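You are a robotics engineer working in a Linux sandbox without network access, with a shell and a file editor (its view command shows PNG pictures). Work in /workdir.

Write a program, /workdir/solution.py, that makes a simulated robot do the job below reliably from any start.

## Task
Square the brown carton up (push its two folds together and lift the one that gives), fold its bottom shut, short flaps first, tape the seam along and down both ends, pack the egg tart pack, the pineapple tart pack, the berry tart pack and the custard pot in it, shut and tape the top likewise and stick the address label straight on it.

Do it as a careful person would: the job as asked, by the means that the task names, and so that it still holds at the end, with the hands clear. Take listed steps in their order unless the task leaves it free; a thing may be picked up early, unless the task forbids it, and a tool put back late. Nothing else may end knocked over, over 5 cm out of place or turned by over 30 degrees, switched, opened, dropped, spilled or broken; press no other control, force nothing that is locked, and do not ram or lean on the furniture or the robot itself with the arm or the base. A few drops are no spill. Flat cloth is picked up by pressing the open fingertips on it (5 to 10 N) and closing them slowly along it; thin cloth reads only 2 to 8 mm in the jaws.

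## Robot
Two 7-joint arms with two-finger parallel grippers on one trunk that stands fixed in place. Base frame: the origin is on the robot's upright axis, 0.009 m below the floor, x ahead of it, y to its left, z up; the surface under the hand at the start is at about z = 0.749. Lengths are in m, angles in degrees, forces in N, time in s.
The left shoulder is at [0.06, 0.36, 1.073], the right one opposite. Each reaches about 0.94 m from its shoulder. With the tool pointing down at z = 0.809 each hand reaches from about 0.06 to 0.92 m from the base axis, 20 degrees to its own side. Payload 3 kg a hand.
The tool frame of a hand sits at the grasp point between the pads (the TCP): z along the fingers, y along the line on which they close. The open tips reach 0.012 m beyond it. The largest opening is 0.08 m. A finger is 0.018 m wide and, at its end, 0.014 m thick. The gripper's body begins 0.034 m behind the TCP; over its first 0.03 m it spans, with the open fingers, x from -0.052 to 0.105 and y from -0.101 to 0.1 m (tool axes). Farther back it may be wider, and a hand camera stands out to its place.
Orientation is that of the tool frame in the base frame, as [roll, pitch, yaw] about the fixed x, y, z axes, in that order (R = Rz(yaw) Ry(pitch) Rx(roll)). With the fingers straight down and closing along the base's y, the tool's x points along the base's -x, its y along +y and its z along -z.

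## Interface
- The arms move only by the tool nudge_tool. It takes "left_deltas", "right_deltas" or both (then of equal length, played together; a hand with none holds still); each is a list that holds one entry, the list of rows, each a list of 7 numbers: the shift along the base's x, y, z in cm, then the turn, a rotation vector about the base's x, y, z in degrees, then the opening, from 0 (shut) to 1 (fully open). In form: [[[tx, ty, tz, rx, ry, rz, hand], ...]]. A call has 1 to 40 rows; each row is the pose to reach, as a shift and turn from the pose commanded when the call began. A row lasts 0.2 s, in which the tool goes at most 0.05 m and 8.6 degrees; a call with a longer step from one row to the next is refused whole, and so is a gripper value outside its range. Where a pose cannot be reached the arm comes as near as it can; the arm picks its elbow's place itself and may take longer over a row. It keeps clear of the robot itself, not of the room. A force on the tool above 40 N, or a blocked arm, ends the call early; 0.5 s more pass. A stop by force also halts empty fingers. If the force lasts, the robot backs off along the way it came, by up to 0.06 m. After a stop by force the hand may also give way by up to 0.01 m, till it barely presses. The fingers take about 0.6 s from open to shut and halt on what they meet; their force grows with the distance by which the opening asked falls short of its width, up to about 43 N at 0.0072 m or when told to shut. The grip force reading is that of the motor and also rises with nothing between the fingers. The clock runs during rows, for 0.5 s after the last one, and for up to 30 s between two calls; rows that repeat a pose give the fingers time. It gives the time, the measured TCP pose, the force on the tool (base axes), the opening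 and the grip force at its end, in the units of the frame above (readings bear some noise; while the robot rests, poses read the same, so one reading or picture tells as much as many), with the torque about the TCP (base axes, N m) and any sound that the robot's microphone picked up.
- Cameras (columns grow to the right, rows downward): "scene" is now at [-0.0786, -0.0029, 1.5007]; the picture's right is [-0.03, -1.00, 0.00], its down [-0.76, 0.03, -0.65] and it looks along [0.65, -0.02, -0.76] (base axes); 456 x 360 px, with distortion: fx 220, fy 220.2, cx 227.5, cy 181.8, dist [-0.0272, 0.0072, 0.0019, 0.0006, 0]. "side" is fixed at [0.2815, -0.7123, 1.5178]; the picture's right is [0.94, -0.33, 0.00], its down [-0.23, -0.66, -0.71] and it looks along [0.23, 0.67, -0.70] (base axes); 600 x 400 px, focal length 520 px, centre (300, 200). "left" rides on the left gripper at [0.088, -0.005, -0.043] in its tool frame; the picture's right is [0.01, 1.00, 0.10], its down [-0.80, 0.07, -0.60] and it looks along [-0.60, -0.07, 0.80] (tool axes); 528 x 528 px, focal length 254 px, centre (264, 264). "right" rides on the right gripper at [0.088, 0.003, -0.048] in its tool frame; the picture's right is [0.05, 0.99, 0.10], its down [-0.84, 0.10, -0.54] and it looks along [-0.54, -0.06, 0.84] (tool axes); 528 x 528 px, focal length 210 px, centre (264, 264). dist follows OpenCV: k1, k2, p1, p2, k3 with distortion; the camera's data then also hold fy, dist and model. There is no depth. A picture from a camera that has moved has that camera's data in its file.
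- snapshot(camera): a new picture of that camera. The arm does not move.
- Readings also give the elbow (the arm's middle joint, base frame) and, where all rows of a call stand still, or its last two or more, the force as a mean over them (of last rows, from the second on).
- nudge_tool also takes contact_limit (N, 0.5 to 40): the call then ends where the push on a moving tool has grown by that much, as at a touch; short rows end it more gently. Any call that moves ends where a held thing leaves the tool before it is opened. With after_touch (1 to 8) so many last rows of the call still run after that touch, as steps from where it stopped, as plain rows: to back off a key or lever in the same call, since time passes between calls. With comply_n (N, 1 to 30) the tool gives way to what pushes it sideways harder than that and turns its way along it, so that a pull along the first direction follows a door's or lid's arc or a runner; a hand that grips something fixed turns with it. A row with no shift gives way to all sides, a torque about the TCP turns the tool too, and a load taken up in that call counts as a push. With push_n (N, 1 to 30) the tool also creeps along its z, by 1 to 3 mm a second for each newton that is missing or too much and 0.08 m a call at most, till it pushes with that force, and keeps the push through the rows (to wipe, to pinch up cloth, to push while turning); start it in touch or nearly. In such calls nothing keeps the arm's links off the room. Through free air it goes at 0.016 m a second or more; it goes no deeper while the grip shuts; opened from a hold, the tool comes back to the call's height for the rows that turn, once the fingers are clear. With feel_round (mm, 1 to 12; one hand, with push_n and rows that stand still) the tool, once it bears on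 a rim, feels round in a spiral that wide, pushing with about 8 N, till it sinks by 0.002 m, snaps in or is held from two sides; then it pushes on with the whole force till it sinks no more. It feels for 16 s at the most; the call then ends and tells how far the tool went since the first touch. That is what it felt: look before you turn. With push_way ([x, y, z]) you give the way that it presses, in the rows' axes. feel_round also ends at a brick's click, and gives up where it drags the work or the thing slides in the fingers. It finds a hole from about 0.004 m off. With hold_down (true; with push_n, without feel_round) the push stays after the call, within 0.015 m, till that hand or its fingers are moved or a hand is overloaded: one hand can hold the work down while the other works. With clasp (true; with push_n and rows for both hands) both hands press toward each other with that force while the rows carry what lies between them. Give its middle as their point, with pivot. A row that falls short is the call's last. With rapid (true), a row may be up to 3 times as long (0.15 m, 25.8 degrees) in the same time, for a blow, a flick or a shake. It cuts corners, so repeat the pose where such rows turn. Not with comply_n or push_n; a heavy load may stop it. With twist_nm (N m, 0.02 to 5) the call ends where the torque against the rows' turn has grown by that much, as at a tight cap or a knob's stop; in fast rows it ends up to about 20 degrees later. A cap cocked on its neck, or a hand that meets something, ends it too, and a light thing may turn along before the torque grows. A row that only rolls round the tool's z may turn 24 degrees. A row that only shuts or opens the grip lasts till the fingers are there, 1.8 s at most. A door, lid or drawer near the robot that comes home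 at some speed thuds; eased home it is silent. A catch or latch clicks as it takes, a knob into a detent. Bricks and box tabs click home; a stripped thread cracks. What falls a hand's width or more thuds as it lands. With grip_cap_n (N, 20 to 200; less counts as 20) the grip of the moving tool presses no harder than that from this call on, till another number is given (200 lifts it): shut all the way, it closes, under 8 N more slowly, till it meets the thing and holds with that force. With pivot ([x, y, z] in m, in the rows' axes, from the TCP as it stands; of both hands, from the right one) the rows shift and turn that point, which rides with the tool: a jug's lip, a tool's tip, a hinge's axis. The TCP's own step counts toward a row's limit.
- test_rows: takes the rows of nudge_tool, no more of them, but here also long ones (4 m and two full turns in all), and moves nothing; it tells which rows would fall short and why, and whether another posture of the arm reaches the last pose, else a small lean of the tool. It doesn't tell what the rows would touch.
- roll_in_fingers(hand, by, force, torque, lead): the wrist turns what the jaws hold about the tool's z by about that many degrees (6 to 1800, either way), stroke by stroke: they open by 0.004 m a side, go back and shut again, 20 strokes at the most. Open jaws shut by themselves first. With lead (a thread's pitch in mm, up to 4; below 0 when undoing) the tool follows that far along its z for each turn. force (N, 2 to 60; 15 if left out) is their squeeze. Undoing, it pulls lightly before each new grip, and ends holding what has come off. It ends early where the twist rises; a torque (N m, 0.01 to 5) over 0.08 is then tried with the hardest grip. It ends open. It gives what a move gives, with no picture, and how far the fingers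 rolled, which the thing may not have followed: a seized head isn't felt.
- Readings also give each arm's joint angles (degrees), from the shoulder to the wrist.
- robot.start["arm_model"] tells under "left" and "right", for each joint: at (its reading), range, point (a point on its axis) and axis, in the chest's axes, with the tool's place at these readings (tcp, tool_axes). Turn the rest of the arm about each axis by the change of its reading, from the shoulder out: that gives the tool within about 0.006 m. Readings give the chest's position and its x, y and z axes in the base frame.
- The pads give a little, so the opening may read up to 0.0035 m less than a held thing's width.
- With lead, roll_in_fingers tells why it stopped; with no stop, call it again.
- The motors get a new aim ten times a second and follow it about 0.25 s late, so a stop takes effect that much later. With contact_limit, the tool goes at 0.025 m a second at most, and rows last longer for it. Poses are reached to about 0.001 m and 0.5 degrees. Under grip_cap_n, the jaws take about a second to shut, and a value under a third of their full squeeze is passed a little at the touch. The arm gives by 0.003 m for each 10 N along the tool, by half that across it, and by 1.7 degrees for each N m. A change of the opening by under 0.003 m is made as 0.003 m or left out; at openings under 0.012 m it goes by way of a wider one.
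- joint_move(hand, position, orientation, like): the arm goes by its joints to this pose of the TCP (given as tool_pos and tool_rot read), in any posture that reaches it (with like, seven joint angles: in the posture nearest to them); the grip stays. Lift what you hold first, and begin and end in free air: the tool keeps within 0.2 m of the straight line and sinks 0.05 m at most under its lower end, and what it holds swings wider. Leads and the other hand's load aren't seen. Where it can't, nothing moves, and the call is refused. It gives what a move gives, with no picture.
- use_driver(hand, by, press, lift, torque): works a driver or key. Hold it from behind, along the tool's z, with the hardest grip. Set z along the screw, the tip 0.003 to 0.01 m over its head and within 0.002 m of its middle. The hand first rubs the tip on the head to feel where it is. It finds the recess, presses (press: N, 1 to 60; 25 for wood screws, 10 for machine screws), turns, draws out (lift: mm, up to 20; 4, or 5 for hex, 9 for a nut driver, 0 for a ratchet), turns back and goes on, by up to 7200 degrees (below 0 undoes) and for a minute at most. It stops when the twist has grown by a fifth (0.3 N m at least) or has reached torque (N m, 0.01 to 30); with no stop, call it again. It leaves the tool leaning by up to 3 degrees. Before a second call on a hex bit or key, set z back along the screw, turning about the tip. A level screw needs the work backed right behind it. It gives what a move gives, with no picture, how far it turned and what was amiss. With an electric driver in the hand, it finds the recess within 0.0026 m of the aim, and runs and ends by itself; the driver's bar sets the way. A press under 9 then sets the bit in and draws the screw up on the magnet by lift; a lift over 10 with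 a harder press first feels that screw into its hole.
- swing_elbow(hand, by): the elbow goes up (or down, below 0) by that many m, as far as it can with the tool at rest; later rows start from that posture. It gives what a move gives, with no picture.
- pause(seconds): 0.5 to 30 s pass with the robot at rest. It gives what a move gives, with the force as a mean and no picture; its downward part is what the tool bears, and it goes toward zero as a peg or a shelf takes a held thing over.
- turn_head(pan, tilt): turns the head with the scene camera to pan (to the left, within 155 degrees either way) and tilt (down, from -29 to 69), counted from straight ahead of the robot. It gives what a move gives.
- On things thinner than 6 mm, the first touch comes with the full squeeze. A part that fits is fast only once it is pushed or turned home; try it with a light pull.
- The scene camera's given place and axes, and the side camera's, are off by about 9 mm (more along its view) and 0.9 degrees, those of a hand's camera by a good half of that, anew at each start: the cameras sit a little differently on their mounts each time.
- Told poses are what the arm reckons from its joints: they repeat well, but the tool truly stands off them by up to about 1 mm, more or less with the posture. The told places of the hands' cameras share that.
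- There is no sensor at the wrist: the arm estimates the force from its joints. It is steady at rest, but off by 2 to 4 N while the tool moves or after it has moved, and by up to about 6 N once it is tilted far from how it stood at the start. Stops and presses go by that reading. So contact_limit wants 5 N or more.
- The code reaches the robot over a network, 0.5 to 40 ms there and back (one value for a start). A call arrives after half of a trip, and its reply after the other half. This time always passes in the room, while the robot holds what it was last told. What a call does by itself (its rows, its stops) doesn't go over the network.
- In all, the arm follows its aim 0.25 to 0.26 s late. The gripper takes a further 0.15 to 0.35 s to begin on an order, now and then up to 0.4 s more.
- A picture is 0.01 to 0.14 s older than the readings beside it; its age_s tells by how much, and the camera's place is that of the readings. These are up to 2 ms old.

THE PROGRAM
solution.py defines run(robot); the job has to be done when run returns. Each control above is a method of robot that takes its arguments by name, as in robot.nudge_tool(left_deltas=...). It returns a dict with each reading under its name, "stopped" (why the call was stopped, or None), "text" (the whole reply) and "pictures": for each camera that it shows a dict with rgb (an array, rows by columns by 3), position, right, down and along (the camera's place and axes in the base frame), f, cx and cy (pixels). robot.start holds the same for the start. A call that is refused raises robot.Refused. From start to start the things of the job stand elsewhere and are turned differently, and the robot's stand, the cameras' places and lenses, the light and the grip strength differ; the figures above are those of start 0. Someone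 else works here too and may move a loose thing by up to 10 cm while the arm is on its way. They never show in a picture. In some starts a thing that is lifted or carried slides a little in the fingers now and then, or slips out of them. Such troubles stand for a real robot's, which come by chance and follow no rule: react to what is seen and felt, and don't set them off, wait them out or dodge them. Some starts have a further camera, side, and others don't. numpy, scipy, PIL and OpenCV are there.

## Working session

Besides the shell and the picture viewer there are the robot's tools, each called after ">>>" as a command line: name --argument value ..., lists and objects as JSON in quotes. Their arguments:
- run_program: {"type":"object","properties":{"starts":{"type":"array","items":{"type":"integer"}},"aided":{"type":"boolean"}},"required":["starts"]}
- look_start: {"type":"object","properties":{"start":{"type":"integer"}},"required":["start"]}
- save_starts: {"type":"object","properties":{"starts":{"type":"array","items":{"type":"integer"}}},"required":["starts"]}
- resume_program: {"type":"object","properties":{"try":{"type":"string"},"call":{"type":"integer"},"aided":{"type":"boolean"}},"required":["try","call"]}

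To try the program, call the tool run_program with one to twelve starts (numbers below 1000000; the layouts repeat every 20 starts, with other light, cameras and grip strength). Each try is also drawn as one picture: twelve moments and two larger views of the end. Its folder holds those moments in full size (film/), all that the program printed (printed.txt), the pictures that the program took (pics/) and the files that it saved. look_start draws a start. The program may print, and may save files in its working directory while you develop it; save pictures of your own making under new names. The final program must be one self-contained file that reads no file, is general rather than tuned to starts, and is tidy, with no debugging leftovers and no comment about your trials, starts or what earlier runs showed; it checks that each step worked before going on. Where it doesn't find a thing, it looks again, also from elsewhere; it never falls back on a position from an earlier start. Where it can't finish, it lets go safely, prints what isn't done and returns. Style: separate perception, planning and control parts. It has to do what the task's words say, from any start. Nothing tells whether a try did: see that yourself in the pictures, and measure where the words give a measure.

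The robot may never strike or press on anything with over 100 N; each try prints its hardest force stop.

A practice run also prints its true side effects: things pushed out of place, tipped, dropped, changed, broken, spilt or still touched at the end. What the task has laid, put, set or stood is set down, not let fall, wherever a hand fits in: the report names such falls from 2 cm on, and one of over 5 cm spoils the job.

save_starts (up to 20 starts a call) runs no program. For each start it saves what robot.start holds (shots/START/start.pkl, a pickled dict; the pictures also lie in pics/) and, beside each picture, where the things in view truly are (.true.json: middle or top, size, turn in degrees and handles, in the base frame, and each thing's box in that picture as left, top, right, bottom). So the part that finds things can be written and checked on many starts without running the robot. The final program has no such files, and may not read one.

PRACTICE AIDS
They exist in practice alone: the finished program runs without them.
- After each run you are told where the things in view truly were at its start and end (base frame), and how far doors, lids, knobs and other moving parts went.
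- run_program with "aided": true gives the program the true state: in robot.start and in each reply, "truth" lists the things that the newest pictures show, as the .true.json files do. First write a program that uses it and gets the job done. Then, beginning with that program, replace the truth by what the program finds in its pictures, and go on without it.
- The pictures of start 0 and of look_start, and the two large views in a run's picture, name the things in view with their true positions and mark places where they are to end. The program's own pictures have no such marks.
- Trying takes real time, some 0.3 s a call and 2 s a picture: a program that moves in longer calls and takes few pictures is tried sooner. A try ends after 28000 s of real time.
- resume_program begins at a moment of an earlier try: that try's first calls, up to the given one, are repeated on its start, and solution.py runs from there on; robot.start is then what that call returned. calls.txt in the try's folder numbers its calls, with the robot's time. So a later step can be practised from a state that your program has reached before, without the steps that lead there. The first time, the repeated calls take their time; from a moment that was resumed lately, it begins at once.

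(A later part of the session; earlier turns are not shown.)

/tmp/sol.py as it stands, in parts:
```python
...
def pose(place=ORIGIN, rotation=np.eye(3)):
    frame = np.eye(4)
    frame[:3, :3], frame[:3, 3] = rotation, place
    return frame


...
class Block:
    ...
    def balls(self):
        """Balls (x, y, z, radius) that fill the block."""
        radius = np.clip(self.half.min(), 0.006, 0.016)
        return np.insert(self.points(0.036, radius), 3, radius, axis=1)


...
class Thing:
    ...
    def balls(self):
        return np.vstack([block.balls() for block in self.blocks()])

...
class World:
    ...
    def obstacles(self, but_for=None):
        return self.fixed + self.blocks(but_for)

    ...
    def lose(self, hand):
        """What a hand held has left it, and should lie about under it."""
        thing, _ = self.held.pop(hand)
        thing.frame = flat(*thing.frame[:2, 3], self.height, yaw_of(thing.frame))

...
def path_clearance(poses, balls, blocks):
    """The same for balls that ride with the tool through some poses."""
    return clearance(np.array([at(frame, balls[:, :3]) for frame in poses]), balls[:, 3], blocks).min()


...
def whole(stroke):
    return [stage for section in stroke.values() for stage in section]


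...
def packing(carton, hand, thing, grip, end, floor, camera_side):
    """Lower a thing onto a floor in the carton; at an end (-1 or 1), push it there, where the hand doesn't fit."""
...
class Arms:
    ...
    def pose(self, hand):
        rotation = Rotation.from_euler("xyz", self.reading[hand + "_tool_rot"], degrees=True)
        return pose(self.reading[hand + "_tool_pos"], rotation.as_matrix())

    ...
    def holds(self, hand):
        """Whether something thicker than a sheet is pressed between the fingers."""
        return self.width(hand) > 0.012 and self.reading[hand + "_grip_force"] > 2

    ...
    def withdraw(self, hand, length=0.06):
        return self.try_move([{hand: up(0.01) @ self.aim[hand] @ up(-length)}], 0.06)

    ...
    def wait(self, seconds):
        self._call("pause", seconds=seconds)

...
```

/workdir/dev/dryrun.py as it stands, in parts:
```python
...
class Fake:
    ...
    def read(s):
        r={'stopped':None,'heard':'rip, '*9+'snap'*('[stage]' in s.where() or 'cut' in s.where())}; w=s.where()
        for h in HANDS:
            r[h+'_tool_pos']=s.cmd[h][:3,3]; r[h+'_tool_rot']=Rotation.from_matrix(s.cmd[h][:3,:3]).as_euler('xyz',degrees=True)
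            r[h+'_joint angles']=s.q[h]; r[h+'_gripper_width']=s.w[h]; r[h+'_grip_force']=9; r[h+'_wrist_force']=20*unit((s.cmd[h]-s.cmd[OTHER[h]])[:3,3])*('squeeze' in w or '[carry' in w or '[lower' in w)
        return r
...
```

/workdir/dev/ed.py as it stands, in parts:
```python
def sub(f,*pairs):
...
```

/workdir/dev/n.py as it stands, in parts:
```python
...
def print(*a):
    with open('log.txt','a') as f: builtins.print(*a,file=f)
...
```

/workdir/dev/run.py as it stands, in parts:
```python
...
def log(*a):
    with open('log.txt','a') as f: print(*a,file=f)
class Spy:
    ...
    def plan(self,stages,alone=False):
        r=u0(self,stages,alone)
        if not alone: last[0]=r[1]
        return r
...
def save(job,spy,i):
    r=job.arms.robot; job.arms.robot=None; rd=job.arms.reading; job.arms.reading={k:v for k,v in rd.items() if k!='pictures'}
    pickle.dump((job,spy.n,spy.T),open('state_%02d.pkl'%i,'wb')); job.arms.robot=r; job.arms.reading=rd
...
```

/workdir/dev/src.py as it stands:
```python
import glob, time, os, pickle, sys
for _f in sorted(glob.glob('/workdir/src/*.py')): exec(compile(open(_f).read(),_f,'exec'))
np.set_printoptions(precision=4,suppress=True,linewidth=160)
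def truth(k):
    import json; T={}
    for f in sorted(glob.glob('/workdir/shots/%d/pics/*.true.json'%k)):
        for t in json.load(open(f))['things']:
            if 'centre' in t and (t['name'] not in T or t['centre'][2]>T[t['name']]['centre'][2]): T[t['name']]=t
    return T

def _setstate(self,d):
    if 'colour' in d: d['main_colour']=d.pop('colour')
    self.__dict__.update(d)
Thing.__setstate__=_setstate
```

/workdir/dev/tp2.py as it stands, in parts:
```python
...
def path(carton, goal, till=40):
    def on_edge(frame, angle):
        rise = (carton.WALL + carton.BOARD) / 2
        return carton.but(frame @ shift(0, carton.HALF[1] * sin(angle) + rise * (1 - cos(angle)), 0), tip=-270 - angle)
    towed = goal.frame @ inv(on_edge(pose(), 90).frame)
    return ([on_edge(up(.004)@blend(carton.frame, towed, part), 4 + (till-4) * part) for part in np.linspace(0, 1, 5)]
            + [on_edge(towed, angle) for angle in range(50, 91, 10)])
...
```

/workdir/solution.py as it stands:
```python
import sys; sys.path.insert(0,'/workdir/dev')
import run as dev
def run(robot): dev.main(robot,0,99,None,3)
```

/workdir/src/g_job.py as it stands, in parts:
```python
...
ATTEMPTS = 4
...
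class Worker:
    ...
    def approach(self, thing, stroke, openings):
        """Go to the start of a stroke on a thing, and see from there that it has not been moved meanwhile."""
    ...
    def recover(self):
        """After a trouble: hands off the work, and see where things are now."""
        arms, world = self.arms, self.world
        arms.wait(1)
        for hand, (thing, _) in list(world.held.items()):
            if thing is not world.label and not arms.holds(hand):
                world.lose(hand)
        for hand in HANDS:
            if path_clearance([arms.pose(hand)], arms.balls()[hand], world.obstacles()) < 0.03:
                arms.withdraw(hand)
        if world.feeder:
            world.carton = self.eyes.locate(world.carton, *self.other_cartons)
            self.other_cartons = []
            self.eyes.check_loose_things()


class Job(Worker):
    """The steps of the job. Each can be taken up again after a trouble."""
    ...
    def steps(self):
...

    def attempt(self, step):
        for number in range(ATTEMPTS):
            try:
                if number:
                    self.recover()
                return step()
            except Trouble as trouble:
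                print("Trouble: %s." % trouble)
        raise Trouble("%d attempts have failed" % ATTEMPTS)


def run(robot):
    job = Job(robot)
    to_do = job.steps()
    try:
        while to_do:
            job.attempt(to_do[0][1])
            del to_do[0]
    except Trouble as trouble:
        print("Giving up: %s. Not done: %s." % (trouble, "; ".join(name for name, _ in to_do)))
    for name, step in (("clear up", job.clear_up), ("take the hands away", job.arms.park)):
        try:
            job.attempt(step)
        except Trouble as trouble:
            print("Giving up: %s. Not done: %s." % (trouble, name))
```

```bash
cd /workdir && cat dev/run.py dev/go dev/ed.py dev/ov dev/lg; dev/mk /tmp/sol.py; awk 'length>130{print FILENAME": "FNR": "$0}' src/*.py
```

```text
"""dev wrapper: logs, state pickles, truth comparison"""
import sys; sys.path.insert(0,'/workdir/dev')
import src
from src import *
import traceback, copyreg
def log(*a):
    with open('log.txt','a') as f: print(*a,file=f)
class Spy:
    def __init__(s,robot): s.r=robot; s.start=robot.start; s.Refused=robot.Refused; s.last=robot.start; s.mute=0; s.n=0; s.T={}; s.seen={}; s.t=robot.start['time_s']
    def __getattr__(s,name):
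        def call(**a):
            try: r=getattr(s.r,name)(**a)
            except s.Refused as e: log('  ! refused',name,str(e)[:60],*([a['hand'],s.last[a['hand']+'_joint angles'],np.round(a['like'])] if 'like' in a else [])); raise
            s.n+=1; s.t=r.get('time_s',s.t); s.last={**s.last,**r}
            if name not in('snapshot',): s.seen={}
            for t in r.get('truth',[]): s.T[t['name']]=s.seen[t['name']]=t
            if s.mute: return r
            if name=='nudge_tool' or r.get('stopped') or r.get('heard') or a.get('seconds',0)>1:
                fr=[f for f in traceback.extract_stack() if 'g_job' in f.filename]; line=fr[-1].line.replace('arms.','').replace('stroke','').replace('self.','').replace('"','')[:34] if fr else ''
                ex={k[:28]:v for k,v in r.items() if not k.startswith(('left_','right_','chest','head','time','text','truth','pict')) and 'joints allow' not in k and 'so far' not in k and 'stopped in' not in k and v}
                if 'stopped' in ex: ex['stopped']=ex['stopped'].replace('stopped in ','').replace('the force on the tool changed by as much as was asked','touch').split('; the commanded')[0][:150]
                ang=' '.join(''.join(w[0] if w!='back' else 'k' for w in n.split()[2:])+'%.0f'%t['now'] for n,t in sorted(s.seen.items()) if abs(t.get('now',0))>2 and abs(t.get('now',0)-90)>2 and n.split()[-2:] not in (['back','wall'],['right','wall']))
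                log('  .%d'%s.n,line,*['%s%s w%.1f'%(h[0].upper(),np.round(r[h+'_wrist_force']).astype(int).tolist(),1000*r[h+'_gripper_width'])+('g%.0f'%r[h+'_grip_force'])*(r[h+'_grip_force']>.5 and r[h+'_gripper_width']>.012) for h in HANDS if h+'_deltas' in a or name!='nudge_tool'],ang,'!'+str(ex) if ex else '')
            return r
        return call
def true_frame(T,thing):
    g=lambda n: np.array(T[n]['centre']) if n in T else None
    if isinstance(thing,Carton):
        f,k,l,r=[g('brown carton'+n) for n in ('',' back wall',' left wall',' right wall')]
        c=(l+r)/2 if l is not None and r is not None else (f+k)/2 if f is not None and k is not None else None
        return None if c is None or 'brown carton' not in T else flat(*c,math.degrees(math.atan2(*(r-l)[1::-1])) if l is not None and r is not None else T['brown carton']['yaw'])
    t=T.get('brown carton' if isinstance(thing,Blank) else thing.name.replace('tape','red tape'))
    return t and flat(*t['centre'],t.get('yaw',0)+90*isinstance(thing,Label))@shift(.08*isinstance(thing,Blank),0,0)
def err(T,thing):
    F=true_frame(T,thing)
    if F is None: return 'no truth'
    return 'err %.1f,%.1f,%.1f'%(*1000*at(inv(F),thing.frame[:3,3])[:2],wrap(yaw_of(thing.frame)-yaw_of(F),thing.period)*(thing.period>20))
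def instrument(spy,job):
    scores=[]; f0,r0,v0,s0,p0,u0=src.fit,src.recognise,Eyes.views,Eyes.still_there,Arms.reach,Arms.plan
    def fit(*a,**k): r=f0(*a,**k); scores.append(r); return r
    def dump(tag,thing,views,free):
        pickle.dump(dict(thing=thing.but(),free=free,others=job.world.hiding(thing),T=dict(spy.T),corr=job.eyes.corrections,views=[{k:v for k,v in w.__dict__.items() if k in('camera','rgb','lens','told','covered')} for w in views]),open('%s_%04d.pkl'%(tag,spy.n),'wb'))
    def recognise(world,thing,views,freedoms=PLACE,anywhere=False):
        if len(views)<5: dump('look',thing,views,freedoms)
        scores.clear(); before=thing.but(); ok=r0(world,thing,views,freedoms,anywhere)
        if len(views)<5 or not ok: log(' see#%d'%spy.n,thing.name[:9],''.join(v.camera[0] for v in views),*['%.2f'%r[1] for r in scores],'moved %.0f'%(1000*thing.offset_from(before)),err(spy.T,thing),*['%s=%.3g'%(m,thing[m]) for m in freedoms if m in thing.measures],'' if ok else '! FAILED')
        return ok
    def still(self,thing,cameras,*a,**k):
        V=[]; self.views=lambda c:(V.extend(v0(self,c)),V)[1]; scores.clear(); ok=s0(self,thing,cameras,*a,**k); del self.views; b=max(scores,key=lambda r:r[1])
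        if not ok or b[1]<.6 or isinstance(thing,Blank): dump('still',thing,V,PLACE)
        log(' still#%d'%spy.n,thing.name[:9],'%.2f'%b[1],'off %.0f'%(1000*b[0].offset_from(thing)),err(spy.T,thing),'' if ok else '! NO'); return ok
    t0=src.taped_length; tiles=[]
    def taped(views,face,length):
        r=t0(views,face,length); log(' taped %.0f/%.0f'%(1000*r,1000*length))
        if length<.1:
            v=max(views,key=lambda v:unit(v.frame[:3,3]-face[:3,3])@face[:3,2]); g=np.stack(np.meshgrid(np.arange(-.01,.11,.001),np.arange(-.06,.06,.001),[0],indexing='ij'),-1)[:,:,0]
            tiles.append(cv2.remap(v.rgb,np.float32(v.project(at(face,g))),None,cv2.INTER_LINEAR)); cv2.imwrite('ends.png',np.hstack(tiles)[...,::-1])
        return r
    src.taped_length=taped
    c0=src.calibrate
    def calibrate(views):
        pickle.dump(dict(T=dict(spy.T),views=[{k:v for k,v in w.__dict__.items() if k in('camera','rgb','lens','told','covered')} for w in views]),open('survey_%04d.pkl'%spy.n,'wb')); return c0(views)
    src.calibrate=calibrate
    last=[0]
    def plan(self,stages,alone=False):
        r=u0(self,stages,alone)
        if not alone: last[0]=r[1]
        return r
    def reach(self,stages):
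        try: p0(self,stages)
        finally:
            if last[0]>.55: log(' reach cost %.2f'%last[0])
    k0=Arms._call; slid={}
    def _call(self,control,**a):
        k0(self,control,**a)
        for hand,(thing,grip) in self.world.held.items():
            t=spy.seen.get(thing.name.replace('tape','red tape'))
            if t and control!='snapshot' and not isinstance(thing,Label):
                c=at(thing.frame,0,0,.029 if isinstance(thing,Gun) else thing['height']/2); d=1000*(np.array(t['centre'])-c)@thing.frame[:3,:3]
                if norm(d-slid.get(thing.name,ORIGIN))>(5 if isinstance(thing,Gun) else 3): log('  ~slid',thing.name[:9],d.round(),'tilt',t.get('tilt'),'(%.0f)'%math.degrees(math.acos(min(1,thing.frame[2,2])))); slid[thing.name]=d
    Arms._call=_call
    src.fit,src.recognise,Eyes.still_there,Arms.reach,Arms.plan=fit,recognise,still,reach,plan
    src.print=lambda *a:(log('!!',*a),print(*a))
def save(job,spy,i):
    r=job.arms.robot; job.arms.robot=None; rd=job.arms.reading; job.arms.reading={k:v for k,v in rd.items() if k!='pictures'}
    pickle.dump((job,spy.n,spy.T),open('state_%02d.pkl'%i,'wb')); job.arms.robot=r; job.arms.reading=rd
def main(robot,first=0,last=99,state=None,attempts=2):
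    spy=Spy(robot); job=Job(spy); t0=time.time(); src.ATTEMPTS=attempts
    if state:
        job,spy.n,spy.T=pickle.load(open('/workdir/runs/%s/state_%02d.pkl'%(state,first),'rb')); job.arms.robot=spy
    instrument(spy,job)
    for i,(name,step) in enumerate(job.steps()):
        if first<=i<=last:
            log('== %d %s @%d t%.0f (%ds)'%(i,name,spy.n,spy.t,time.time()-t0))
            try: job.attempt(step)
            except Trouble as e: log('!!! gave up',e); print('gave up at',i,name); save(job,spy,99); return
            except Exception: log('!!!',traceback.format_exc()[-900:]); print('crash at',i); save(job,spy,99); return
            if i==0:
                W=job.world; log(' h %.4f'%W.height,'(%.4f)'%(spy.T['brown carton']['centre'][2]-.002) if spy.T else '','work',job.work_place[:2,3],*[t.name[:3]+err(spy.T,t)[3:] for t in W.goods+[W.gun,W.label,W.carton]])
            save(job,spy,i+1)
    if last>50: log('== 30 clear up @%d'%spy.n); job.attempt(job.clear_up); job.attempt(job.arms.park)
    log('== end @%d t%.0f (%ds)'%(spy.n,spy.t,time.time()-t0))
def exp(robot,state,i,n=0):
    """experiment from any moment, with the job saved before step i"""
    spy=Spy(robot); job,_,spy.T=pickle.load(open('/workdir/runs/%s/state_%02d.pkl'%(state,i),'rb')); spy.n=n
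    job.arms.__init__(spy,job.world); instrument(spy,job); k=[0]
    def snap(*cams):
        for c in cams or ['scene']: cv2.imwrite('x%02d_%s.png'%(k[0],c),spy.snapshot(camera=c)['pictures'][c]['rgb'][...,::-1])
        k[0]+=1
    def tr(*names): log('    T',*[(n[-9:],t.get('centre'),t.get('yaw'),t.get('tilt'),t.get('now')) for n in names for t in [spy.seen.get(n,{})]])
    return job,job.arms,job.world,snap,tr
#!/bin/bash
# dev/go first last [state_run] : write the dev stub
printf "import sys; sys.path.insert(0,'/workdir/dev')\nimport run as dev\ndef run(robot): dev.main(robot,%s,%s,%s,%s)\n" $1 $2 "$([ -n "$3" ] && echo "'$3'" || echo None)" ${4:-2} > /workdir/solution.py
cd /workdir/dev && python3 -c "import run" && mkdir -p /workdir/bak && cat /workdir/src/*.py > /workdir/bak/$(ls /workdir/runs | tail -1 | cut -c1-3)_next.py
def sub(f,*pairs):
    import glob
    p=f if '/' in f else glob.glob('/workdir/src/%s*.py'%f)[0]; s=open(p).read()
    for a,b in zip(pairs[::2],pairs[1::2]):
        if '...»' in a:
            x,y=a.split('...»'); i=s.index(x); j=s.index(y,i+len(x)); s=s[:i]+b+s[j:]
        else:
            assert s.count(a)==1,(s.count(a),a); s=s.replace(a,b)
    open(p,'w').write(s)
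#!/bin/bash
# dev/ov run starts... : troubles only
r=$1; shift; for k in "$@"; do echo "--- $k"; awk '/^== /{s=$2} /!!|! |slid|out of reach|stopped|reach cost 0.[789]|Error/{print s":"$0}' /workdir/runs/${r}_start$k/log.txt | grep -v "touch(.*hand): touch\|refused\|cut short\|slid.*\[ *-\?[01]\. *-\?[01]\. -[3-6]\.\]" | sed "s/ [a-z]\{2,3\}-\?[0-9]\+//g; s/, /,/g; s/  */ /g; s/the force on the tool passed its limit at//; s/(the readings.*//; s/'stopped': //" | cut -c1-150; done
#!/bin/bash
# dev/lg run first last : log of these steps, without uninformative lines
awk -v a=$2 -v b=$3 '/^== [0-9]/{s=$2} s>=a&&s<=b' /workdir/runs/$1/log.txt | grep -v "^  \.[0-9]* \(grip(openings\|eyes\.\|reach\)[^!]*$" | sed "s/move(\[//; s/\], [0-9.]*\(, settle=2\)\?)//; s/move(stages, speed)/roll/; s/{'heard': //; s/, /,/g; s/  */ /g" | cut -c1-${4:-170}
unused run
unused local __getitem__ measure
unused local clear_up hand
2288 lines; over 130: [593, 1339, 2088]
src/c_perception.py: 187:     contrast = norm(np.gradient(cv2.remap(view.smooth, lines, None, cv2.INTER_LINEAR, borderMode=cv2.BORDER_REPLICATE), axis=1), axis=2)
src/e_strokes.py: 313:         ((0.48, 0.1, 1.04), -Z, (-1, 0.3, 0)), ((0.58, 0.12, 1.06), -Z, (-0.4, -1, 0)), ((0.51, 0.09, 1.05), (0, -0.56, -0.83), -Y))]
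src/g_job.py: 289:         side = min((1, -1), key=lambda option: arms.plan(whole(packing(world.carton, hand, *world.held[hand], end, floor, option)))[1])
```

```bash
cd /workdir && sed -n 1,45p src/a_geometry.py; sed -n 180,192p src/c_perception.py; sed -n 305,316p src/e_strokes.py; grep -n "__getitem__" -A3 src/*.py
```

```text
"""Erect, pack, tape and label a carton with two arms.

Parts: geometry, the models of the things, perception, planning, control, the steps of the job.
Lengths are in m, angles in degrees, forces in N; a pose is a 4 x 4 matrix in the base frame.
"""
import copy
import functools
import itertools
import math

import cv2
import numpy as np
from scipy import ndimage
from scipy.optimize import least_squares
from scipy.sparse.csgraph import dijkstra
from scipy.spatial.transform import Rotation


class Trouble(Exception):
    """A step did not work as it should."""


# ======================================================================================
# Geometry
# ======================================================================================

X, Y, Z = np.eye(3)
ORIGIN = np.zeros(3)
HANDS = ("left", "right")
OTHER = {"left": "right", "right": "left"}
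inv, norm = np.linalg.inv, np.linalg.norm


def sin(angle):
    return np.sin(np.radians(angle))


def cos(angle):
    return np.cos(np.radians(angle))


def wrap(angle, period=360):
    return (angle + period / 2) % period - period / 2




def find_edges(view, colour, spots, normals, reach):
    """How many pixels along each normal the colour ends; NaN where it doesn't within reach."""
    steps = np.arange(-reach - 3, reach + 4)
    lines = np.float32(spots[:, None] + steps[:, None] * normals[:, None])
    ending = ndimage.correlate1d(np.float32(pick(view.mask(colour), lines)), (1, 1, 1, 0, -1, -1, -1), axis=1)
    contrast = norm(np.gradient(cv2.remap(view.smooth, lines, None, cv2.INTER_LINEAR, borderMode=cv2.BORDER_REPLICATE), axis=1), axis=2)
    score = ((ending >= 2) * contrast * (1 - 0.5 * abs(steps) / reach))[:, 3:-3]
    best = score.argmax(1) + 3
    before, peak, after = (contrast[np.arange(len(spots)), best + k] for k in (-1, 0, 1))
    fraction = ((after - before) / np.maximum(4 * peak - 2 * before - 2 * after, 1e-6)).clip(-1, 1)
    return np.where(score.max(1) > 0, steps[best] + fraction, np.nan)
    return tips(place + 0.6 * height * side + height * Z, -Z, side)


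def survey_poses(hand, twist):
    """Poses from which a hand's camera sees the table from all sides."""
    mirror = np.array([1, -END[hand], 1])
    return [tips(mirror * place, mirror * pointing, at(turn(Z, twist), mirror * side)) for place, pointing, side in (
        ((0.57, 0.31, 1.05), -Z, (-0.15, 1, 0)), ((0.6, 0.38, 1.06), -Z, -X), ((0.65, 0.22, 1.03), (-0.52, 0, -0.85), -X),
        ((0.48, 0.1, 1.04), -Z, (-1, 0.3, 0)), ((0.58, 0.12, 1.06), -Z, (-0.4, -1, 0)), ((0.51, 0.09, 1.05), (0, -0.56, -0.83), -Y))]


src/b_models.py:13:    def __getitem__(self, measure):
src/b_models.py-14-        return self.measures[measure]
src/b_models.py-15-
src/b_models.py-16-    def blocks(self):
--
src/b_models.py:76:    def __getitem__(self, measure):
src/b_models.py-77-        return self.measures["width"]    # it is as tall as it is wide
src/b_models.py-78-
src/b_models.py-79-    def rests(self):
```

```bash
cd /workdir/dev && cat > /tmp/e1.py <<'EOF'
from ed import sub
sub('c_','''    contrast = norm(np.gradient(cv2.remap(view.smooth, lines, None, cv2.INTER_LINEAR, borderMode=cv2.BORDER_REPLICATE), axis=1), axis=2)
''','''    colours = cv2.remap(view.smooth, lines, None, cv2.INTER_LINEAR, borderMode=cv2.BORDER_REPLICATE)
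    contrast = norm(np.gradient(colours, axis=1), axis=2)
''')
sub('e_s','''((0.58, 0.12, 1.06), -Z, (-0.4, -1, 0)), ((0.51''','''((0.58, 0.12, 1.06), -Z, (-0.4, -1, 0)),
        ((0.51''')
sub('g_','''        side = min((1, -1), key=lambda option: arms.plan(whole(packing(world.carton, hand, *world.held[hand], end, floor, option)))[1])
        self.approach(world.carton, packing(world.carton, hand, *world.held[hand], end, floor, side), {})
''','''        options = {side: packing(world.carton, hand, *world.held[hand], end, floor, side) for side in (1, -1)}
        side = min(options, key=lambda side: arms.plan(whole(options[side]))[1])
        self.approach(world.carton, options[side], {})
''',
'''    def recover(self):...»        if world.feeder:''','''    def hands_off(self):
        """Note what has slipped out, and draw back each hand that is close to something."""
        arms, world = self.arms, self.world
        arms.wait(1)
        for hand, (thing, _) in list(world.held.items()):
            if thing is not world.label and not arms.holds(hand):
                world.lose(hand)
        for hand in HANDS:
            if path_clearance([arms.pose(hand)], arms.balls()[hand], world.obstacles()) < 0.03:
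                arms.withdraw(hand)

    def recover(self):
        """After a trouble: hands off the work, and see where things are now."""
        world = self.world
        self.hands_off()
''',
'''        for hand, (thing, _) in list(world.held.items()):
            if thing is world.label:
''','''        for thing, _ in list(world.held.values()):
            if thing is world.label:
''')
p='/workdir/src/g_job.py'; s=open(p).read(); i=s.index('    def attempt(self, step):')
s=s[:i]+'''    def attempt(self, step):
        """Do a step, taking it up again after each trouble. False if it fails every time."""
        for number in range(ATTEMPTS):
            try:
                if number:
                    self.recover()
                step()
                return True
            except Exception as trouble:
                print("%s: %s." % (type(trouble).__name__, trouble))
        return False


def run(robot):
    job = Job(robot)
    to_do = job.steps()
    while to_do and job.attempt(to_do[0][1]):
        del to_do[0]
    if to_do:
        job.attempt(job.hands_off)
    to_do += [(name, step) for name, step in (("clear up", job.clear_up), ("take the hands away", job.arms.park))
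              if not job.attempt(step)]
    print("Not done: %s." % "; ".join(name for name, _ in to_do) if to_do else "The job is done.")
'''
open(p,'w').write(s)
sub('/workdir/dev/run.py','''            try: job.attempt(step)
            except Trouble as e: log('!!! gave up',e); print('gave up at',i,name); save(job,spy,99); return
            except Exception: log('!!!',traceback.format_exc()[-900:]); print('crash at',i); save(job,spy,99); return
''','''            if not job.attempt(step): log('!!! gave up'); print('gave up at',i,name); save(job,spy,99); return
''','''src.print=lambda *a:(log('!!',*a),print(*a))''','''src.print=lambda *a:(log('!!',*a,'' if str(a[0]).startswith('Trouble') else traceback.format_exc()[-900:]),print(*a))''')
EOF
python3 -c "import sys; sys.path.insert(0,'.'); exec(open('/tmp/e1.py').read())" && grep -n "attempt" dryrun.py; cd /workdir && dev/mk && python3 -c "
import ast; ast.parse(open('solution.py').read())
import importlib.util as u; s=u.spec_from_file_location('s','solution.py'); m=u.module_from_spec(s); s.loader.exec_module(m); print('ok')"; grep -n "open(\|pickle\|import " solution.py; grep -n "#" solution.py | grep -v "# =====" | cut -c1-170
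```

```text
unused run
unused local __getitem__ measure
2294 lines; over 130: []
ok
6:import copy
7:import functools
8:import itertools
9:import math
11:import cv2
12:import numpy as np
13:from scipy import ndimage
14:from scipy.optimize import least_squares
15:from scipy.sparse.csgraph import dijkstra
16:from scipy.spatial.transform import Rotation
349:    def stands_open(self):
1117:    slope, lift = (30, 0) if carton.stands_open() else (8, 0.018)
2018:        slack, wanted = self.squeeze(), 4 if carton.stands_open() else 16 if self.world.packed else 11
2035:        if carton.stands_open():
24:# Geometry
159:# The things
165:    period = 180    # the least turn after which it looks the same
234:        return self.measures["width"]    # it is as tall as it is wide
373:        # Until the table has been seen, the arms keep well above it.
375:        self.packed, self.held = [], {}    # held: {hand: (thing, the tool's pose in the thing's frame)}
408:# Perception
412:COLOURS = {  # hue, saturation, and brightness in proportion to the table's
734:            places = places[world.goods[0].blocks()[0].distance(places) > 0.015]    # its body is coloured like that pack
774:# Planning: the arms' kinematics, clearance, postures and routes
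786:WIDEST = 0.08          # the largest opening
787:TIP = 0.012            # the fingertips beyond the TCP
788:FINGER_HALF = 0.009    # half a finger's width, along the tool's x
789:FINGER_THICK = 0.014   # along the tool's y
794:ARM_LINKS = 12         # so many of the arm's balls lie behind the wrist
1029:# Planning: the strokes of the hands
1030:#
1031:# A stage is {hand: pose}; a hand that it doesn't name waits. A stroke is {section: stages}.
1034:END = {"left": -1, "right": 1}    # at which end of the carton's x axis each hand works
1035:PACKING_LEAN = 11                 # a hand that leans away from its camera by this much fits into the carton
1345:# Planning: where to work, how to take hold, and where to set things aside
1348:WORK_PLACE = flat(0.548, -0.078, 0, -64)    # the middle of the region in which both arms reach all round a carton
1349:EASY_STRETCH = 0.825                        # further from its shoulder, an arm cannot reach over the carton
1404:    if not fit_for_standing(grip):    # it is laid down again, with its lid toward the robot
1406:    elif grip[2, 2] > -cos(35):       # the hand is to lean toward the robot
1549:# Control
1803:# The job
1807:SQUEEZE = 0.0038    # the goods are soft: the fingers shut on them only by this much
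1823:        self.other_cartons = []    # how else the carton may turn out to lie if the move under way fails
1824:        self.doubted = None        # the thing that last seemed moved, where it was thought to be
1825:        self.bad_places = []       # where setting the held thing down has failed; the first gets a second chance
2189:            if arms.force("right")[2] - unloaded < 4.5:    # the roller has dropped over the edge
```

>>> run_program --starts '[105,110,113,115,116,117]'

```text
start 105: the program ran to its end; ended at 1212 s after 732 calls; force stops 0; side effects: none; picture: runs/088_start105/film.png
truly, at the start (base frame, m): brown carton middle [0.459, 0.139, 0.751], turned -86.0 degrees; egg tart pack middle [0.433, 0.339, 0.767], turned 92.0 degrees; brown carton inside top [0.414, 0.136, 0.832], turned -86.0 degrees; pineapple tart pack middle [0.327, 0.371, 0.767], turned 104.0 degrees; berry tart pack middle [0.519, 0.355, 0.767], turned -72.0 degrees; custard pot middle [0.637, 0.301, 0.777], turned 56.0 degrees; address label middle [0.76, -0.189, 0.824], turned -86.0 degrees; folded white t-shirt middle [0.452, 0.61, 0.798], turned -86.0 degrees; folded white t-shirt middle [0.462, 0.619, 0.778], turned -84.0 degrees; folded white t-shirt middle [0.459, 0.609, 0.758], turned -87.0 degrees; brown carton back bottom flap middle [0.38, -0.027, 0.76], turned to 0.0 degrees (shut 90.0, open 0.0); brown carton right bottom flap middle [0.387, -0.067, 0.753], turned to -0.0 degrees (shut 90.0, open 0.0); brown carton back wall middle [0.471, -0.02, 0.76], turned to 178.0 degrees (shut 90.0, open 0.0); brown carton back top flap middle [0.562, -0.013, 0.76], turned to 0.0 degrees (shut 90.0, open 0.0); brown carton right top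 flap middle [0.561, -0.054, 0.753], turned to -0.0 degrees (shut 90.0, open 0.0); red tape gun middle [0.505, -0.241, 0.778], turned 34.0 degrees
truly, at the end (base frame, m): brown carton middle [0.591, 0.061, 0.801], turned -23.0 degrees; egg tart pack middle [0.479, 0.019, 0.774], turned -108.0 degrees; brown carton inside top [0.559, -0.014, 0.757], turned -23.0 degrees; pineapple tart pack middle [0.641, -0.047, 0.774], turned 64.0 degrees; berry tart pack middle [0.562, -0.012, 0.771], turned 67.0 degrees; custard pot middle [0.56, -0.014, 0.816], turned -15.0 degrees; address label middle [0.543, -0.052, 0.854], turned -113.0 degrees; folded white t-shirt middle [0.452, 0.61, 0.798], turned -86.0 degrees; folded white t-shirt middle [0.462, 0.619, 0.778], turned -84.0 degrees
truly, parts that move: brown carton back bottom flap turns from 90 (shut) to 0 (open) degrees: 0 at the start, 0 to 90.3 on the way, 90 at the end; brown carton right bottom flap turns from 90 (shut) to 0 (open) degrees: -0 at the start, -0 to 146.7 on the way, 89.7 at the end; brown carton back wall turns from 90 (shut) to 0 (open) degrees: 178 at the start, 45 to 178 on the way, 90.5 at the end; brown carton back top flap turns from 90 (shut) to 0 (open) degrees: 0 at the start, -88.6 to 90.3 on the way, 90.2 at the end; brown carton right top flap turns from 90 (shut) to 0 (open) degrees: -0 at the start, -0.9 to 119.7 on the way, 89.9 at the end; brown carton left wall turns from 90 (shut) to 0 (open) degrees: 2 at the start, 2 to 135 on the way, 89.5 at the end; brown carton left top flap turns from 90 (shut) to 0 (open) degrees: 0 at the start, 0 to 116.6 on the way, 89.9 at the end; brown carton left bottom flap turns from 90 (shut) to 0 (open) degrees: 0 at the start, 0 to 145.6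 on the way, 89.7 at the end
The job is done.

start 110: the program ran to its end; ended at 1255 s after 743 calls; force stops 0; side effects: none; picture: runs/088_start110/film.png
truly, at the start (base frame, m): brown carton middle [0.531, -0.017, 0.748], turned -105.0 degrees; egg tart pack middle [0.666, 0.257, 0.762], turned 154.0 degrees; brown carton inside top [0.488, -0.006, 0.83], turned -105.0 degrees; pineapple tart pack middle [0.426, 0.195, 0.762], turned -87.0 degrees; berry tart pack middle [0.527, 0.19, 0.762], turned -81.0 degrees; custard pot middle [0.723, 0.111, 0.774], turned -118.0 degrees; address label middle [0.894, -0.305, 0.821], turned -103.0 degrees; brown carton back top flap middle [0.579, -0.195, 0.757], turned to 0.0 degrees (shut 90.0, open 0.0); red tape gun middle [0.622, -0.355, 0.775], turned 32.0 degrees; brown carton back wall middle [0.491, -0.172, 0.757], turned to 178.0 degrees (shut 90.0, open 0.0); folded white t-shirt middle [0.538, 0.472, 0.795], turned -86.0 degrees; brown carton front top flap middle [0.62, -0.04, 0.748], turned to 0.0 degrees (shut 90.0, open 0.0); brown carton back bottom flap middle [0.403, -0.149, 0.757], turned to 0.0 degrees (shut 90.0, open 0.0); folded white t-shirt middle [0.548, 0.481, 0.775], turned -85.0 degrees; brown carton left top flap middle [0.626, 0.0, 0.755], turned to 0.0 degrees (shut 90.0, open 0.0); folded white t-shirt middle [0.545, 0.471, 0.755], turned -87.0 degrees
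truly, at the end (base frame, m): brown carton middle [0.591, 0.025, 0.798], turned -23.0 degrees; egg tart pack middle [0.483, -0.016, 0.769], turned -110.0 degrees; brown carton inside top [0.56, -0.05, 0.754], turned -23.0 degrees; pineapple tart pack middle [0.642, -0.079, 0.769], turned -114.0 degrees; berry tart pack middle [0.564, -0.049, 0.766], turned 68.0 degrees; custard pot middle [0.562, -0.048, 0.81], turned -1.0 degrees; address label middle [0.544, -0.089, 0.851], turned -112.0 degrees
truly, parts that move: brown carton back top flap turns from 90 (shut) to 0 (open) degrees: 0 at the start, -88.3 to 90.3 on the way, 90.2 at the end; brown carton back wall turns from 90 (shut) to 0 (open) degrees: 178 at the start, 45 to 178 on the way, 90.5 at the end; brown carton front top flap turns from 90 (shut) to 0 (open) degrees: 0 at the start, -87.3 to 90.3 on the way, 90.2 at the end; brown carton back bottom flap turns from 90 (shut) to 0 (open) degrees: 0 at the start, 0 to 90.3 on the way, 90 at the end; brown carton left top flap turns from 90 (shut) to 0 (open) degrees: 0 at the start, 0 to 119.1 on the way, 89.9 at the end; brown carton left wall turns from 90 (shut) to 0 (open) degrees: 2 at the start, 2 to 135 on the way, 89.5 at the end; brown carton front bottom flap turns from 90 (shut) to 0 (open) degrees: 0 at the start, 0 to 90.3 on the way, 90 at the end; brown carton left bottom flap turns from 90 (shut) to 0 (open) degrees: 0 at the start, 0 to 144.8 on the way, 89.7 at the end
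The job is done.

start 113: the program ran to its end; ended at 1149 s after 702 calls; force stops 0; side effects: none; picture: runs/088_start113/film.png
truly, at the start (base frame, m): brown carton middle [0.565, -0.08, 0.734], turned -86.0 degrees; egg tart pack middle [0.68, 0.176, 0.751], turned 88.0 degrees; brown carton inside top [0.52, -0.083, 0.816], turned -86.0 degrees; pineapple tart pack middle [0.499, 0.171, 0.751], turned -86.0 degrees; berry tart pack middle [0.597, 0.141, 0.751], turned 96.0 degrees; custard pot middle [0.831, 0.116, 0.76], turned -62.0 degrees; address label middle [0.874, -0.419, 0.807], turned -92.0 degrees; brown carton back wall middle [0.576, -0.24, 0.744], turned to 178.0 degrees (shut 90.0, open 0.0); brown carton back bottom flap middle [0.485, -0.246, 0.744], turned to 0.0 degrees (shut 90.0, open 0.0); brown carton back top flap middle [0.667, -0.233, 0.744], turned to 0.0 degrees (shut 90.0, open 0.0); folded white t-shirt middle [0.65, 0.407, 0.781], turned -91.0 degrees; red tape gun middle [0.624, -0.454, 0.761], turned 12.0 degrees; folded white t-shirt middle [0.661, 0.414, 0.761], turned -90.0 degrees; brown carton front bottom flap middle [0.473, -0.087, 0.734], turned to 0.0 degrees (shut 90.0, open 0.0); folded white t-shirt middle [0.657, 0.405, 0.741], turned -93.0 degrees; brown carton left wall middle [0.562, -0.04, 0.741], turned to 2.0 degrees (shut 90.0, open 0.0)
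truly, at the end (base frame, m): brown carton middle [0.591, 0.025, 0.785], turned -23.0 degrees; egg tart pack middle [0.48, -0.018, 0.758], turned -108.0 degrees; brown carton inside top [0.559, -0.051, 0.74], turned -23.0 degrees; pineapple tart pack middle [0.639, -0.08, 0.758], turned -116.0 degrees; berry tart pack middle [0.56, -0.05, 0.754], turned -114.0 degrees; custard pot middle [0.557, -0.053, 0.8], turned 3.0 degrees; address label middle [0.543, -0.088, 0.837], turned -112.0 degrees
truly, parts that move: brown carton back wall turns from 90 (shut) to 0 (open) degrees: 178 at the start, 45 to 178 on the way, 90.6 at the end; brown carton back bottom flap turns from 90 (shut) to 0 (open) degrees: 0 at the start, 0 to 90.3 on the way, 90 at the end; brown carton back top flap turns from 90 (shut) to 0 (open) degrees: 0 at the start, -88.8 to 90.3 on the way, 90.2 at the end; brown carton front bottom flap turns from 90 (shut) to 0 (open) degrees: 0 at the start, 0 to 90.3 on the way, 90 at the end; brown carton left wall turns from 90 (shut) to 0 (open) degrees: 2 at the start, 2 to 135 on the way, 89.4 at the end; brown carton front top flap turns from 90 (shut) to 0 (open) degrees: 0 at the start, -89.8 to 90.3 on the way, 90.2 at the end; brown carton left bottom flap turns from 90 (shut) to 0 (open) degrees: 0 at the start, 0 to 146.2 on the way, 89.7 at the end; brown carton left top flap turns from 90 (shut) to 0 (open) degrees: 0 at the start, 0 to 120.6 on the way, 89.9 at the end
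The job is done.

start 115: the program ran to its end; ended at 1283 s after 814 calls; force stops 0; side effects: none; picture: runs/088_start115/film.png
truly, at the start (base frame, m): brown carton middle [0.508, 0.028, 0.743], turned -82.0 degrees; egg tart pack middle [0.772, 0.047, 0.759], turned -70.0 degrees; brown carton inside top [0.463, 0.022, 0.825], turned -82.0 degrees; pineapple tart pack middle [0.638, 0.278, 0.759], turned -128.0 degrees; berry tart pack middle [0.488, 0.25, 0.759], turned -172.0 degrees; custard pot middle [0.741, 0.325, 0.769], turned 122.0 degrees; address label middle [0.841, -0.251, 0.817], turned -115.0 degrees; brown carton back top flap middle [0.621, -0.118, 0.753], turned to 0.0 degrees (shut 90.0, open 0.0); brown carton back wall middle [0.53, -0.13, 0.753], turned to 178.0 degrees (shut 90.0, open 0.0); brown carton right wall middle [0.536, -0.17, 0.746], turned to 2.0 degrees (shut 90.0, open 0.0); brown carton front top flap middle [0.598, 0.041, 0.743], turned to 0.0 degrees (shut 90.0, open 0.0); red tape gun middle [0.596, -0.32, 0.771], turned 10.0 degrees; brown carton left top flap middle [0.589, 0.08, 0.75], turned to 0.0 degrees (shut 90.0, open 0.0); brown carton back bottom flap middle [0.44, -0.143, 0.753], turned to 0.0 degrees (shut 90.0, open 0.0); brown carton right bottom flap middle [0.449, -0.182, 0.746], turned to -0.0 degrees (shut 90.0, open 0.0); label feeder middle [0.865, -0.262, 0.779], turned -115.0 degrees
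truly, at the end (base frame, m): brown carton middle [0.591, 0.023, 0.794], turned -23.0 degrees; egg tart pack middle [0.476, -0.019, 0.767], turned 71.0 degrees; brown carton inside top [0.56, -0.052, 0.749], turned -23.0 degrees; pineapple tart pack middle [0.633, -0.077, 0.766], turned -113.0 degrees; berry tart pack middle [0.563, -0.05, 0.763], turned -112.0 degrees; address label middle [0.543, -0.09, 0.847], turned -112.0 degrees
truly, parts that move: brown carton back top flap turns from 90 (shut) to 0 (open) degrees: 0 at the start, -86.4 to 90.3 on the way, 90.2 at the end; brown carton back wall turns from 90 (shut) to 0 (open) degrees: 178 at the start, 45 to 178 on the way, 90.4 at the end; brown carton right wall turns from 90 (shut) to 0 (open) degrees: 2 at the start, 2 to 135 on the way, 89.6 at the end; brown carton front top flap turns from 90 (shut) to 0 (open) degrees: 0 at the start, -86.5 to 90.2 on the way, 90.2 at the end; brown carton left top flap turns from 90 (shut) to 0 (open) degrees: 0 at the start, 0 to 117.5 on the way, 89.9 at the end; brown carton back bottom flap turns from 90 (shut) to 0 (open) degrees: 0 at the start, 0 to 90.3 on the way, 90 at the end; brown carton right bottom flap turns from 90 (shut) to 0 (open) degrees: -0 at the start, -0 to 144.5 on the way, 89.7 at the end; brown carton left wall turns from 90 (shut) to 0 (open) degrees: 2 at the start, 2 to 135 on the way, 89.6 at the end
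Trouble: a move was cut short (out of reach).
Trouble: the pineapple tart pack has been moved.
The job is done.

start 116: the program ran to its end; ended at 1372 s after 814 calls; force stops 0; side effects: none; picture: runs/088_start116/film.png
truly, at the start (base frame, m): brown carton middle [0.473, -0.025, 0.738], turned -85.0 degrees; egg tart pack middle [0.32, 0.179, 0.755], turned 76.0 degrees; brown carton inside top [0.428, -0.029, 0.82], turned -85.0 degrees; pineapple tart pack middle [0.437, 0.175, 0.755], turned -5.0 degrees; berry tart pack middle [0.695, -0.012, 0.755], turned 99.0 degrees; custard pot middle [0.549, 0.128, 0.763], turned 94.0 degrees; address label middle [0.735, -0.339, 0.812], turned -105.0 degrees; red tape gun middle [0.487, -0.379, 0.766], turned 17.0 degrees; brown carton left top flap middle [0.556, 0.023, 0.745], turned to 0.0 degrees (shut 90.0, open 0.0); brown carton back top flap middle [0.578, -0.176, 0.748], turned to 0.0 degrees (shut 90.0, open 0.0); label feeder middle [0.76, -0.346, 0.774], turned -105.0 degrees; brown carton back wall middle [0.487, -0.184, 0.748], turned to 178.0 degrees (shut 90.0, open 0.0); brown carton front top flap middle [0.564, -0.017, 0.738], turned to 0.0 degrees (shut 90.0, open 0.0); folded white t-shirt middle [0.473, 0.45, 0.786], turned -88.0 degrees; white t-shirt middle [0.802, 0.452, 0.782], its own corners (two of the hem, then the upper outer ends) [[0.902, 0.413, 0.738], [0.87, 0.43, 0.738], [0.898, 0.495, 0.767], [0.897, 0.481, 0.74]], the middle of its top edge [0.743, 0.471, 0.815], 12% lying open; brown carton left wall middle [0.469, 0.015, 0.745], turned to 2.0 degrees (shut 90.0, open 0.0)
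truly, at the end (base frame, m): brown carton middle [0.591, 0.023, 0.789], turned -23.0 degrees; egg tart pack middle [0.48, -0.017, 0.762], turned 73.0 degrees; brown carton inside top [0.559, -0.052, 0.744], turned -23.0 degrees; pineapple tart pack middle [0.641, -0.083, 0.762], turned 66.0 degrees; berry tart pack middle [0.562, -0.05, 0.758], turned 68.0 degrees; custard pot middle [0.561, -0.049, 0.803], turned -155.0 degrees; address label middle [0.544, -0.091, 0.842], turned -112.0 degrees; folded white t-shirt middle [0.473, 0.45, 0.786], turned -88.0 degrees
truly, parts that move: brown carton left top flap turns from 90 (shut) to 0 (open) degrees: 0 at the start, 0 to 118.6 on the way, 89.9 at the end; brown carton back top flap turns from 90 (shut) to 0 (open) degrees: 0 at the start, -88.3 to 90.3 on the way, 90.2 at the end; brown carton back wall turns from 90 (shut) to 0 (open) degrees: 178 at the start, 45 to 178 on the way, 90.5 at the end; brown carton front top flap turns from 90 (shut) to 0 (open) degrees: 0 at the start, -86.6 to 90.3 on the way, 90.2 at the end; brown carton left wall turns from 90 (shut) to 0 (open) degrees: 2 at the start, 2 to 135 on the way, 89.5 at the end; brown carton back bottom flap turns from 90 (shut) to 0 (open) degrees: 0 at the start, 0 to 90.3 on the way, 90 at the end; brown carton left bottom flap turns from 90 (shut) to 0 (open) degrees: 0 at the start, 0 to 145.5 on the way, 89.7 at the end; brown carton front bottom flap turns from 90 (shut) to 0 (open) degrees: 0 at the start, 0 to 90.3 on the way, 90 at the end
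Trouble: the berry tart pack has been moved.
The job is done.

start 117: the program ran to its end; ended at 1328 s after 768 calls; force stops 0; side effects: none; picture: runs/088_start117/film.png
truly, at the start (base frame, m): brown carton middle [0.471, 0.002, 0.741], turned -83.0 degrees; egg tart pack middle [0.322, 0.223, 0.755], turned -81.0 degrees; brown carton inside top [0.426, -0.003, 0.822], turned -83.0 degrees; pineapple tart pack middle [0.504, 0.204, 0.755], turned 85.0 degrees; berry tart pack middle [0.423, 0.199, 0.755], turned 80.0 degrees; custard pot middle [0.656, 0.045, 0.769], turned -151.0 degrees; address label middle [0.859, -0.314, 0.814], turned -88.0 degrees; brown carton back top flap middle [0.58, -0.146, 0.75], turned to 0.0 degrees (shut 90.0, open 0.0); brown carton back wall middle [0.489, -0.157, 0.75], turned to 178.0 degrees (shut 90.0, open 0.0); red tape gun middle [0.471, -0.373, 0.768], turned 3.0 degrees; folded white t-shirt middle [0.482, 0.473, 0.788], turned -89.0 degrees; folded white t-shirt middle [0.493, 0.481, 0.768], turned -88.0 degrees; brown carton back bottom flap middle [0.399, -0.168, 0.75], turned to 0.0 degrees (shut 90.0, open 0.0); folded white t-shirt middle [0.489, 0.471, 0.748], turned -91.0 degrees; white t-shirt middle [0.812, 0.467, 0.785], its own corners (two of the hem, then the upper outer ends) [[0.911, 0.426, 0.741], [0.879, 0.443, 0.74], [0.908, 0.508, 0.77], [0.907, 0.494, 0.743]], the middle of its top edge [0.753, 0.487, 0.818], 12% lying open; brown carton front top flap middle [0.561, 0.012, 0.741], turned to 0.0 degrees (shut 90.0, open 0.0)
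truly, at the end (base frame, m): brown carton middle [0.591, 0.026, 0.791], turned -22.0 degrees; egg tart pack middle [0.484, -0.015, 0.763], turned -111.0 degrees; brown carton inside top [0.56, -0.05, 0.747], turned -22.0 degrees; pineapple tart pack middle [0.638, -0.079, 0.763], turned -115.0 degrees; berry tart pack middle [0.564, -0.048, 0.759], turned -113.0 degrees; custard pot middle [0.563, -0.047, 0.806], turned -40.0 degrees; address label middle [0.548, -0.085, 0.844], turned -114.0 degrees; folded white t-shirt middle [0.482, 0.473, 0.788], turned -89.0 degrees
truly, parts that move: brown carton back top flap turns from 90 (shut) to 0 (open) degrees: 0 at the start, -88.6 to 90.3 on the way, 90.2 at the end; brown carton back wall turns from 90 (shut) to 0 (open) degrees: 178 at the start, 45 to 178 on the way, 90.6 at the end; brown carton back bottom flap turns from 90 (shut) to 0 (open) degrees: 0 at the start, 0 to 90.3 on the way, 90 at the end; brown carton front top flap turns from 90 (shut) to 0 (open) degrees: 0 at the start, -86.6 to 90.3 on the way, 90.2 at the end; brown carton left top flap turns from 90 (shut) to 0 (open) degrees: 0 at the start, 0 to 119.9 on the way, 89.9 at the end; brown carton left wall turns from 90 (shut) to 0 (open) degrees: 2 at the start, 2 to 135 on the way, 89.4 at the end; brown carton left bottom flap turns from 90 (shut) to 0 (open) degrees: 0 at the start, 0 to 145.9 on the way, 89.7 at the end; brown carton front bottom flap turns from 90 (shut) to 0 (open) degrees: 0 at the start, 0 to 90.3 on the way, 90 at the end
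The job is done.
```

```bash
cd /workdir; ls runs/088_start115 runs/088_start115/film; ls runs/088_start115/pics | wc -l; ls runs/088_start115/pics | tail -30; python3 -c "
from PIL import Image; print(Image.open('runs/088_start115/film.png').size)"; head -c 600 runs/088_start115/calls.txt
```

```text
runs/088_start115:
calls.txt
film
film.png
pics
printed.txt
solution.py

runs/088_start115/film:
00_0s.png
01_100s.png
02_241s.png
03_362s.png
04_533s.png
05_668s.png
06_761s.png
07_935s.png
08_992s.png
09_1123s.png
10_1201s.png
11_1283s.png
400
779_left.json
779_left.png
780_right.json
780_right.png
781_scene.json
781_scene.png
792_left.json
792_left.png
793_scene.json
793_scene.png
798_right.json
798_right.png
799_left.json
799_left.png
800_scene.json
800_scene.png
820_right.json
820_right.png
821_left.json
821_left.png
822_scene.json
822_scene.png
833_right.json
833_right.png
836_right.json
836_right.png
839_right.json
839_right.png
848_right.json
848_right.png
(1280, 1000)
1 1.7 s joint_move
2 3.3 s joint_move
3 5.4 s joint_move
4 6.5 s turn_head
5 7.5 s pause
6 7.5 s snapshot
7 9.8 s joint_move
8 10.8 s pause
9 10.8 s snapshot
10 13.3 s joint_move
11 14.3 s pause
12 14.3 s snapshot
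13 16.5 s joint_move
14 17.5 s pause
15 17.5 s snapshot
16 19.9 s joint_move
17 20.9 s pause
18 21.0 s snapshot
19 23.6 s joint_move
20 24.6 s pause
21 24.6 s snapshot
22 26.4 s joint_move
23 27.4 s pause
24 27.4 s snapshot
25 30.4 s joint_move
26 32.9 s joint_move
27 33.9 s pause
28 33.9 s snapshot
29 36.4 s joint_move
30 37.4 s pause
31 37.4 s snapshot
32 39.5 s joint_move
33 40.5 
```

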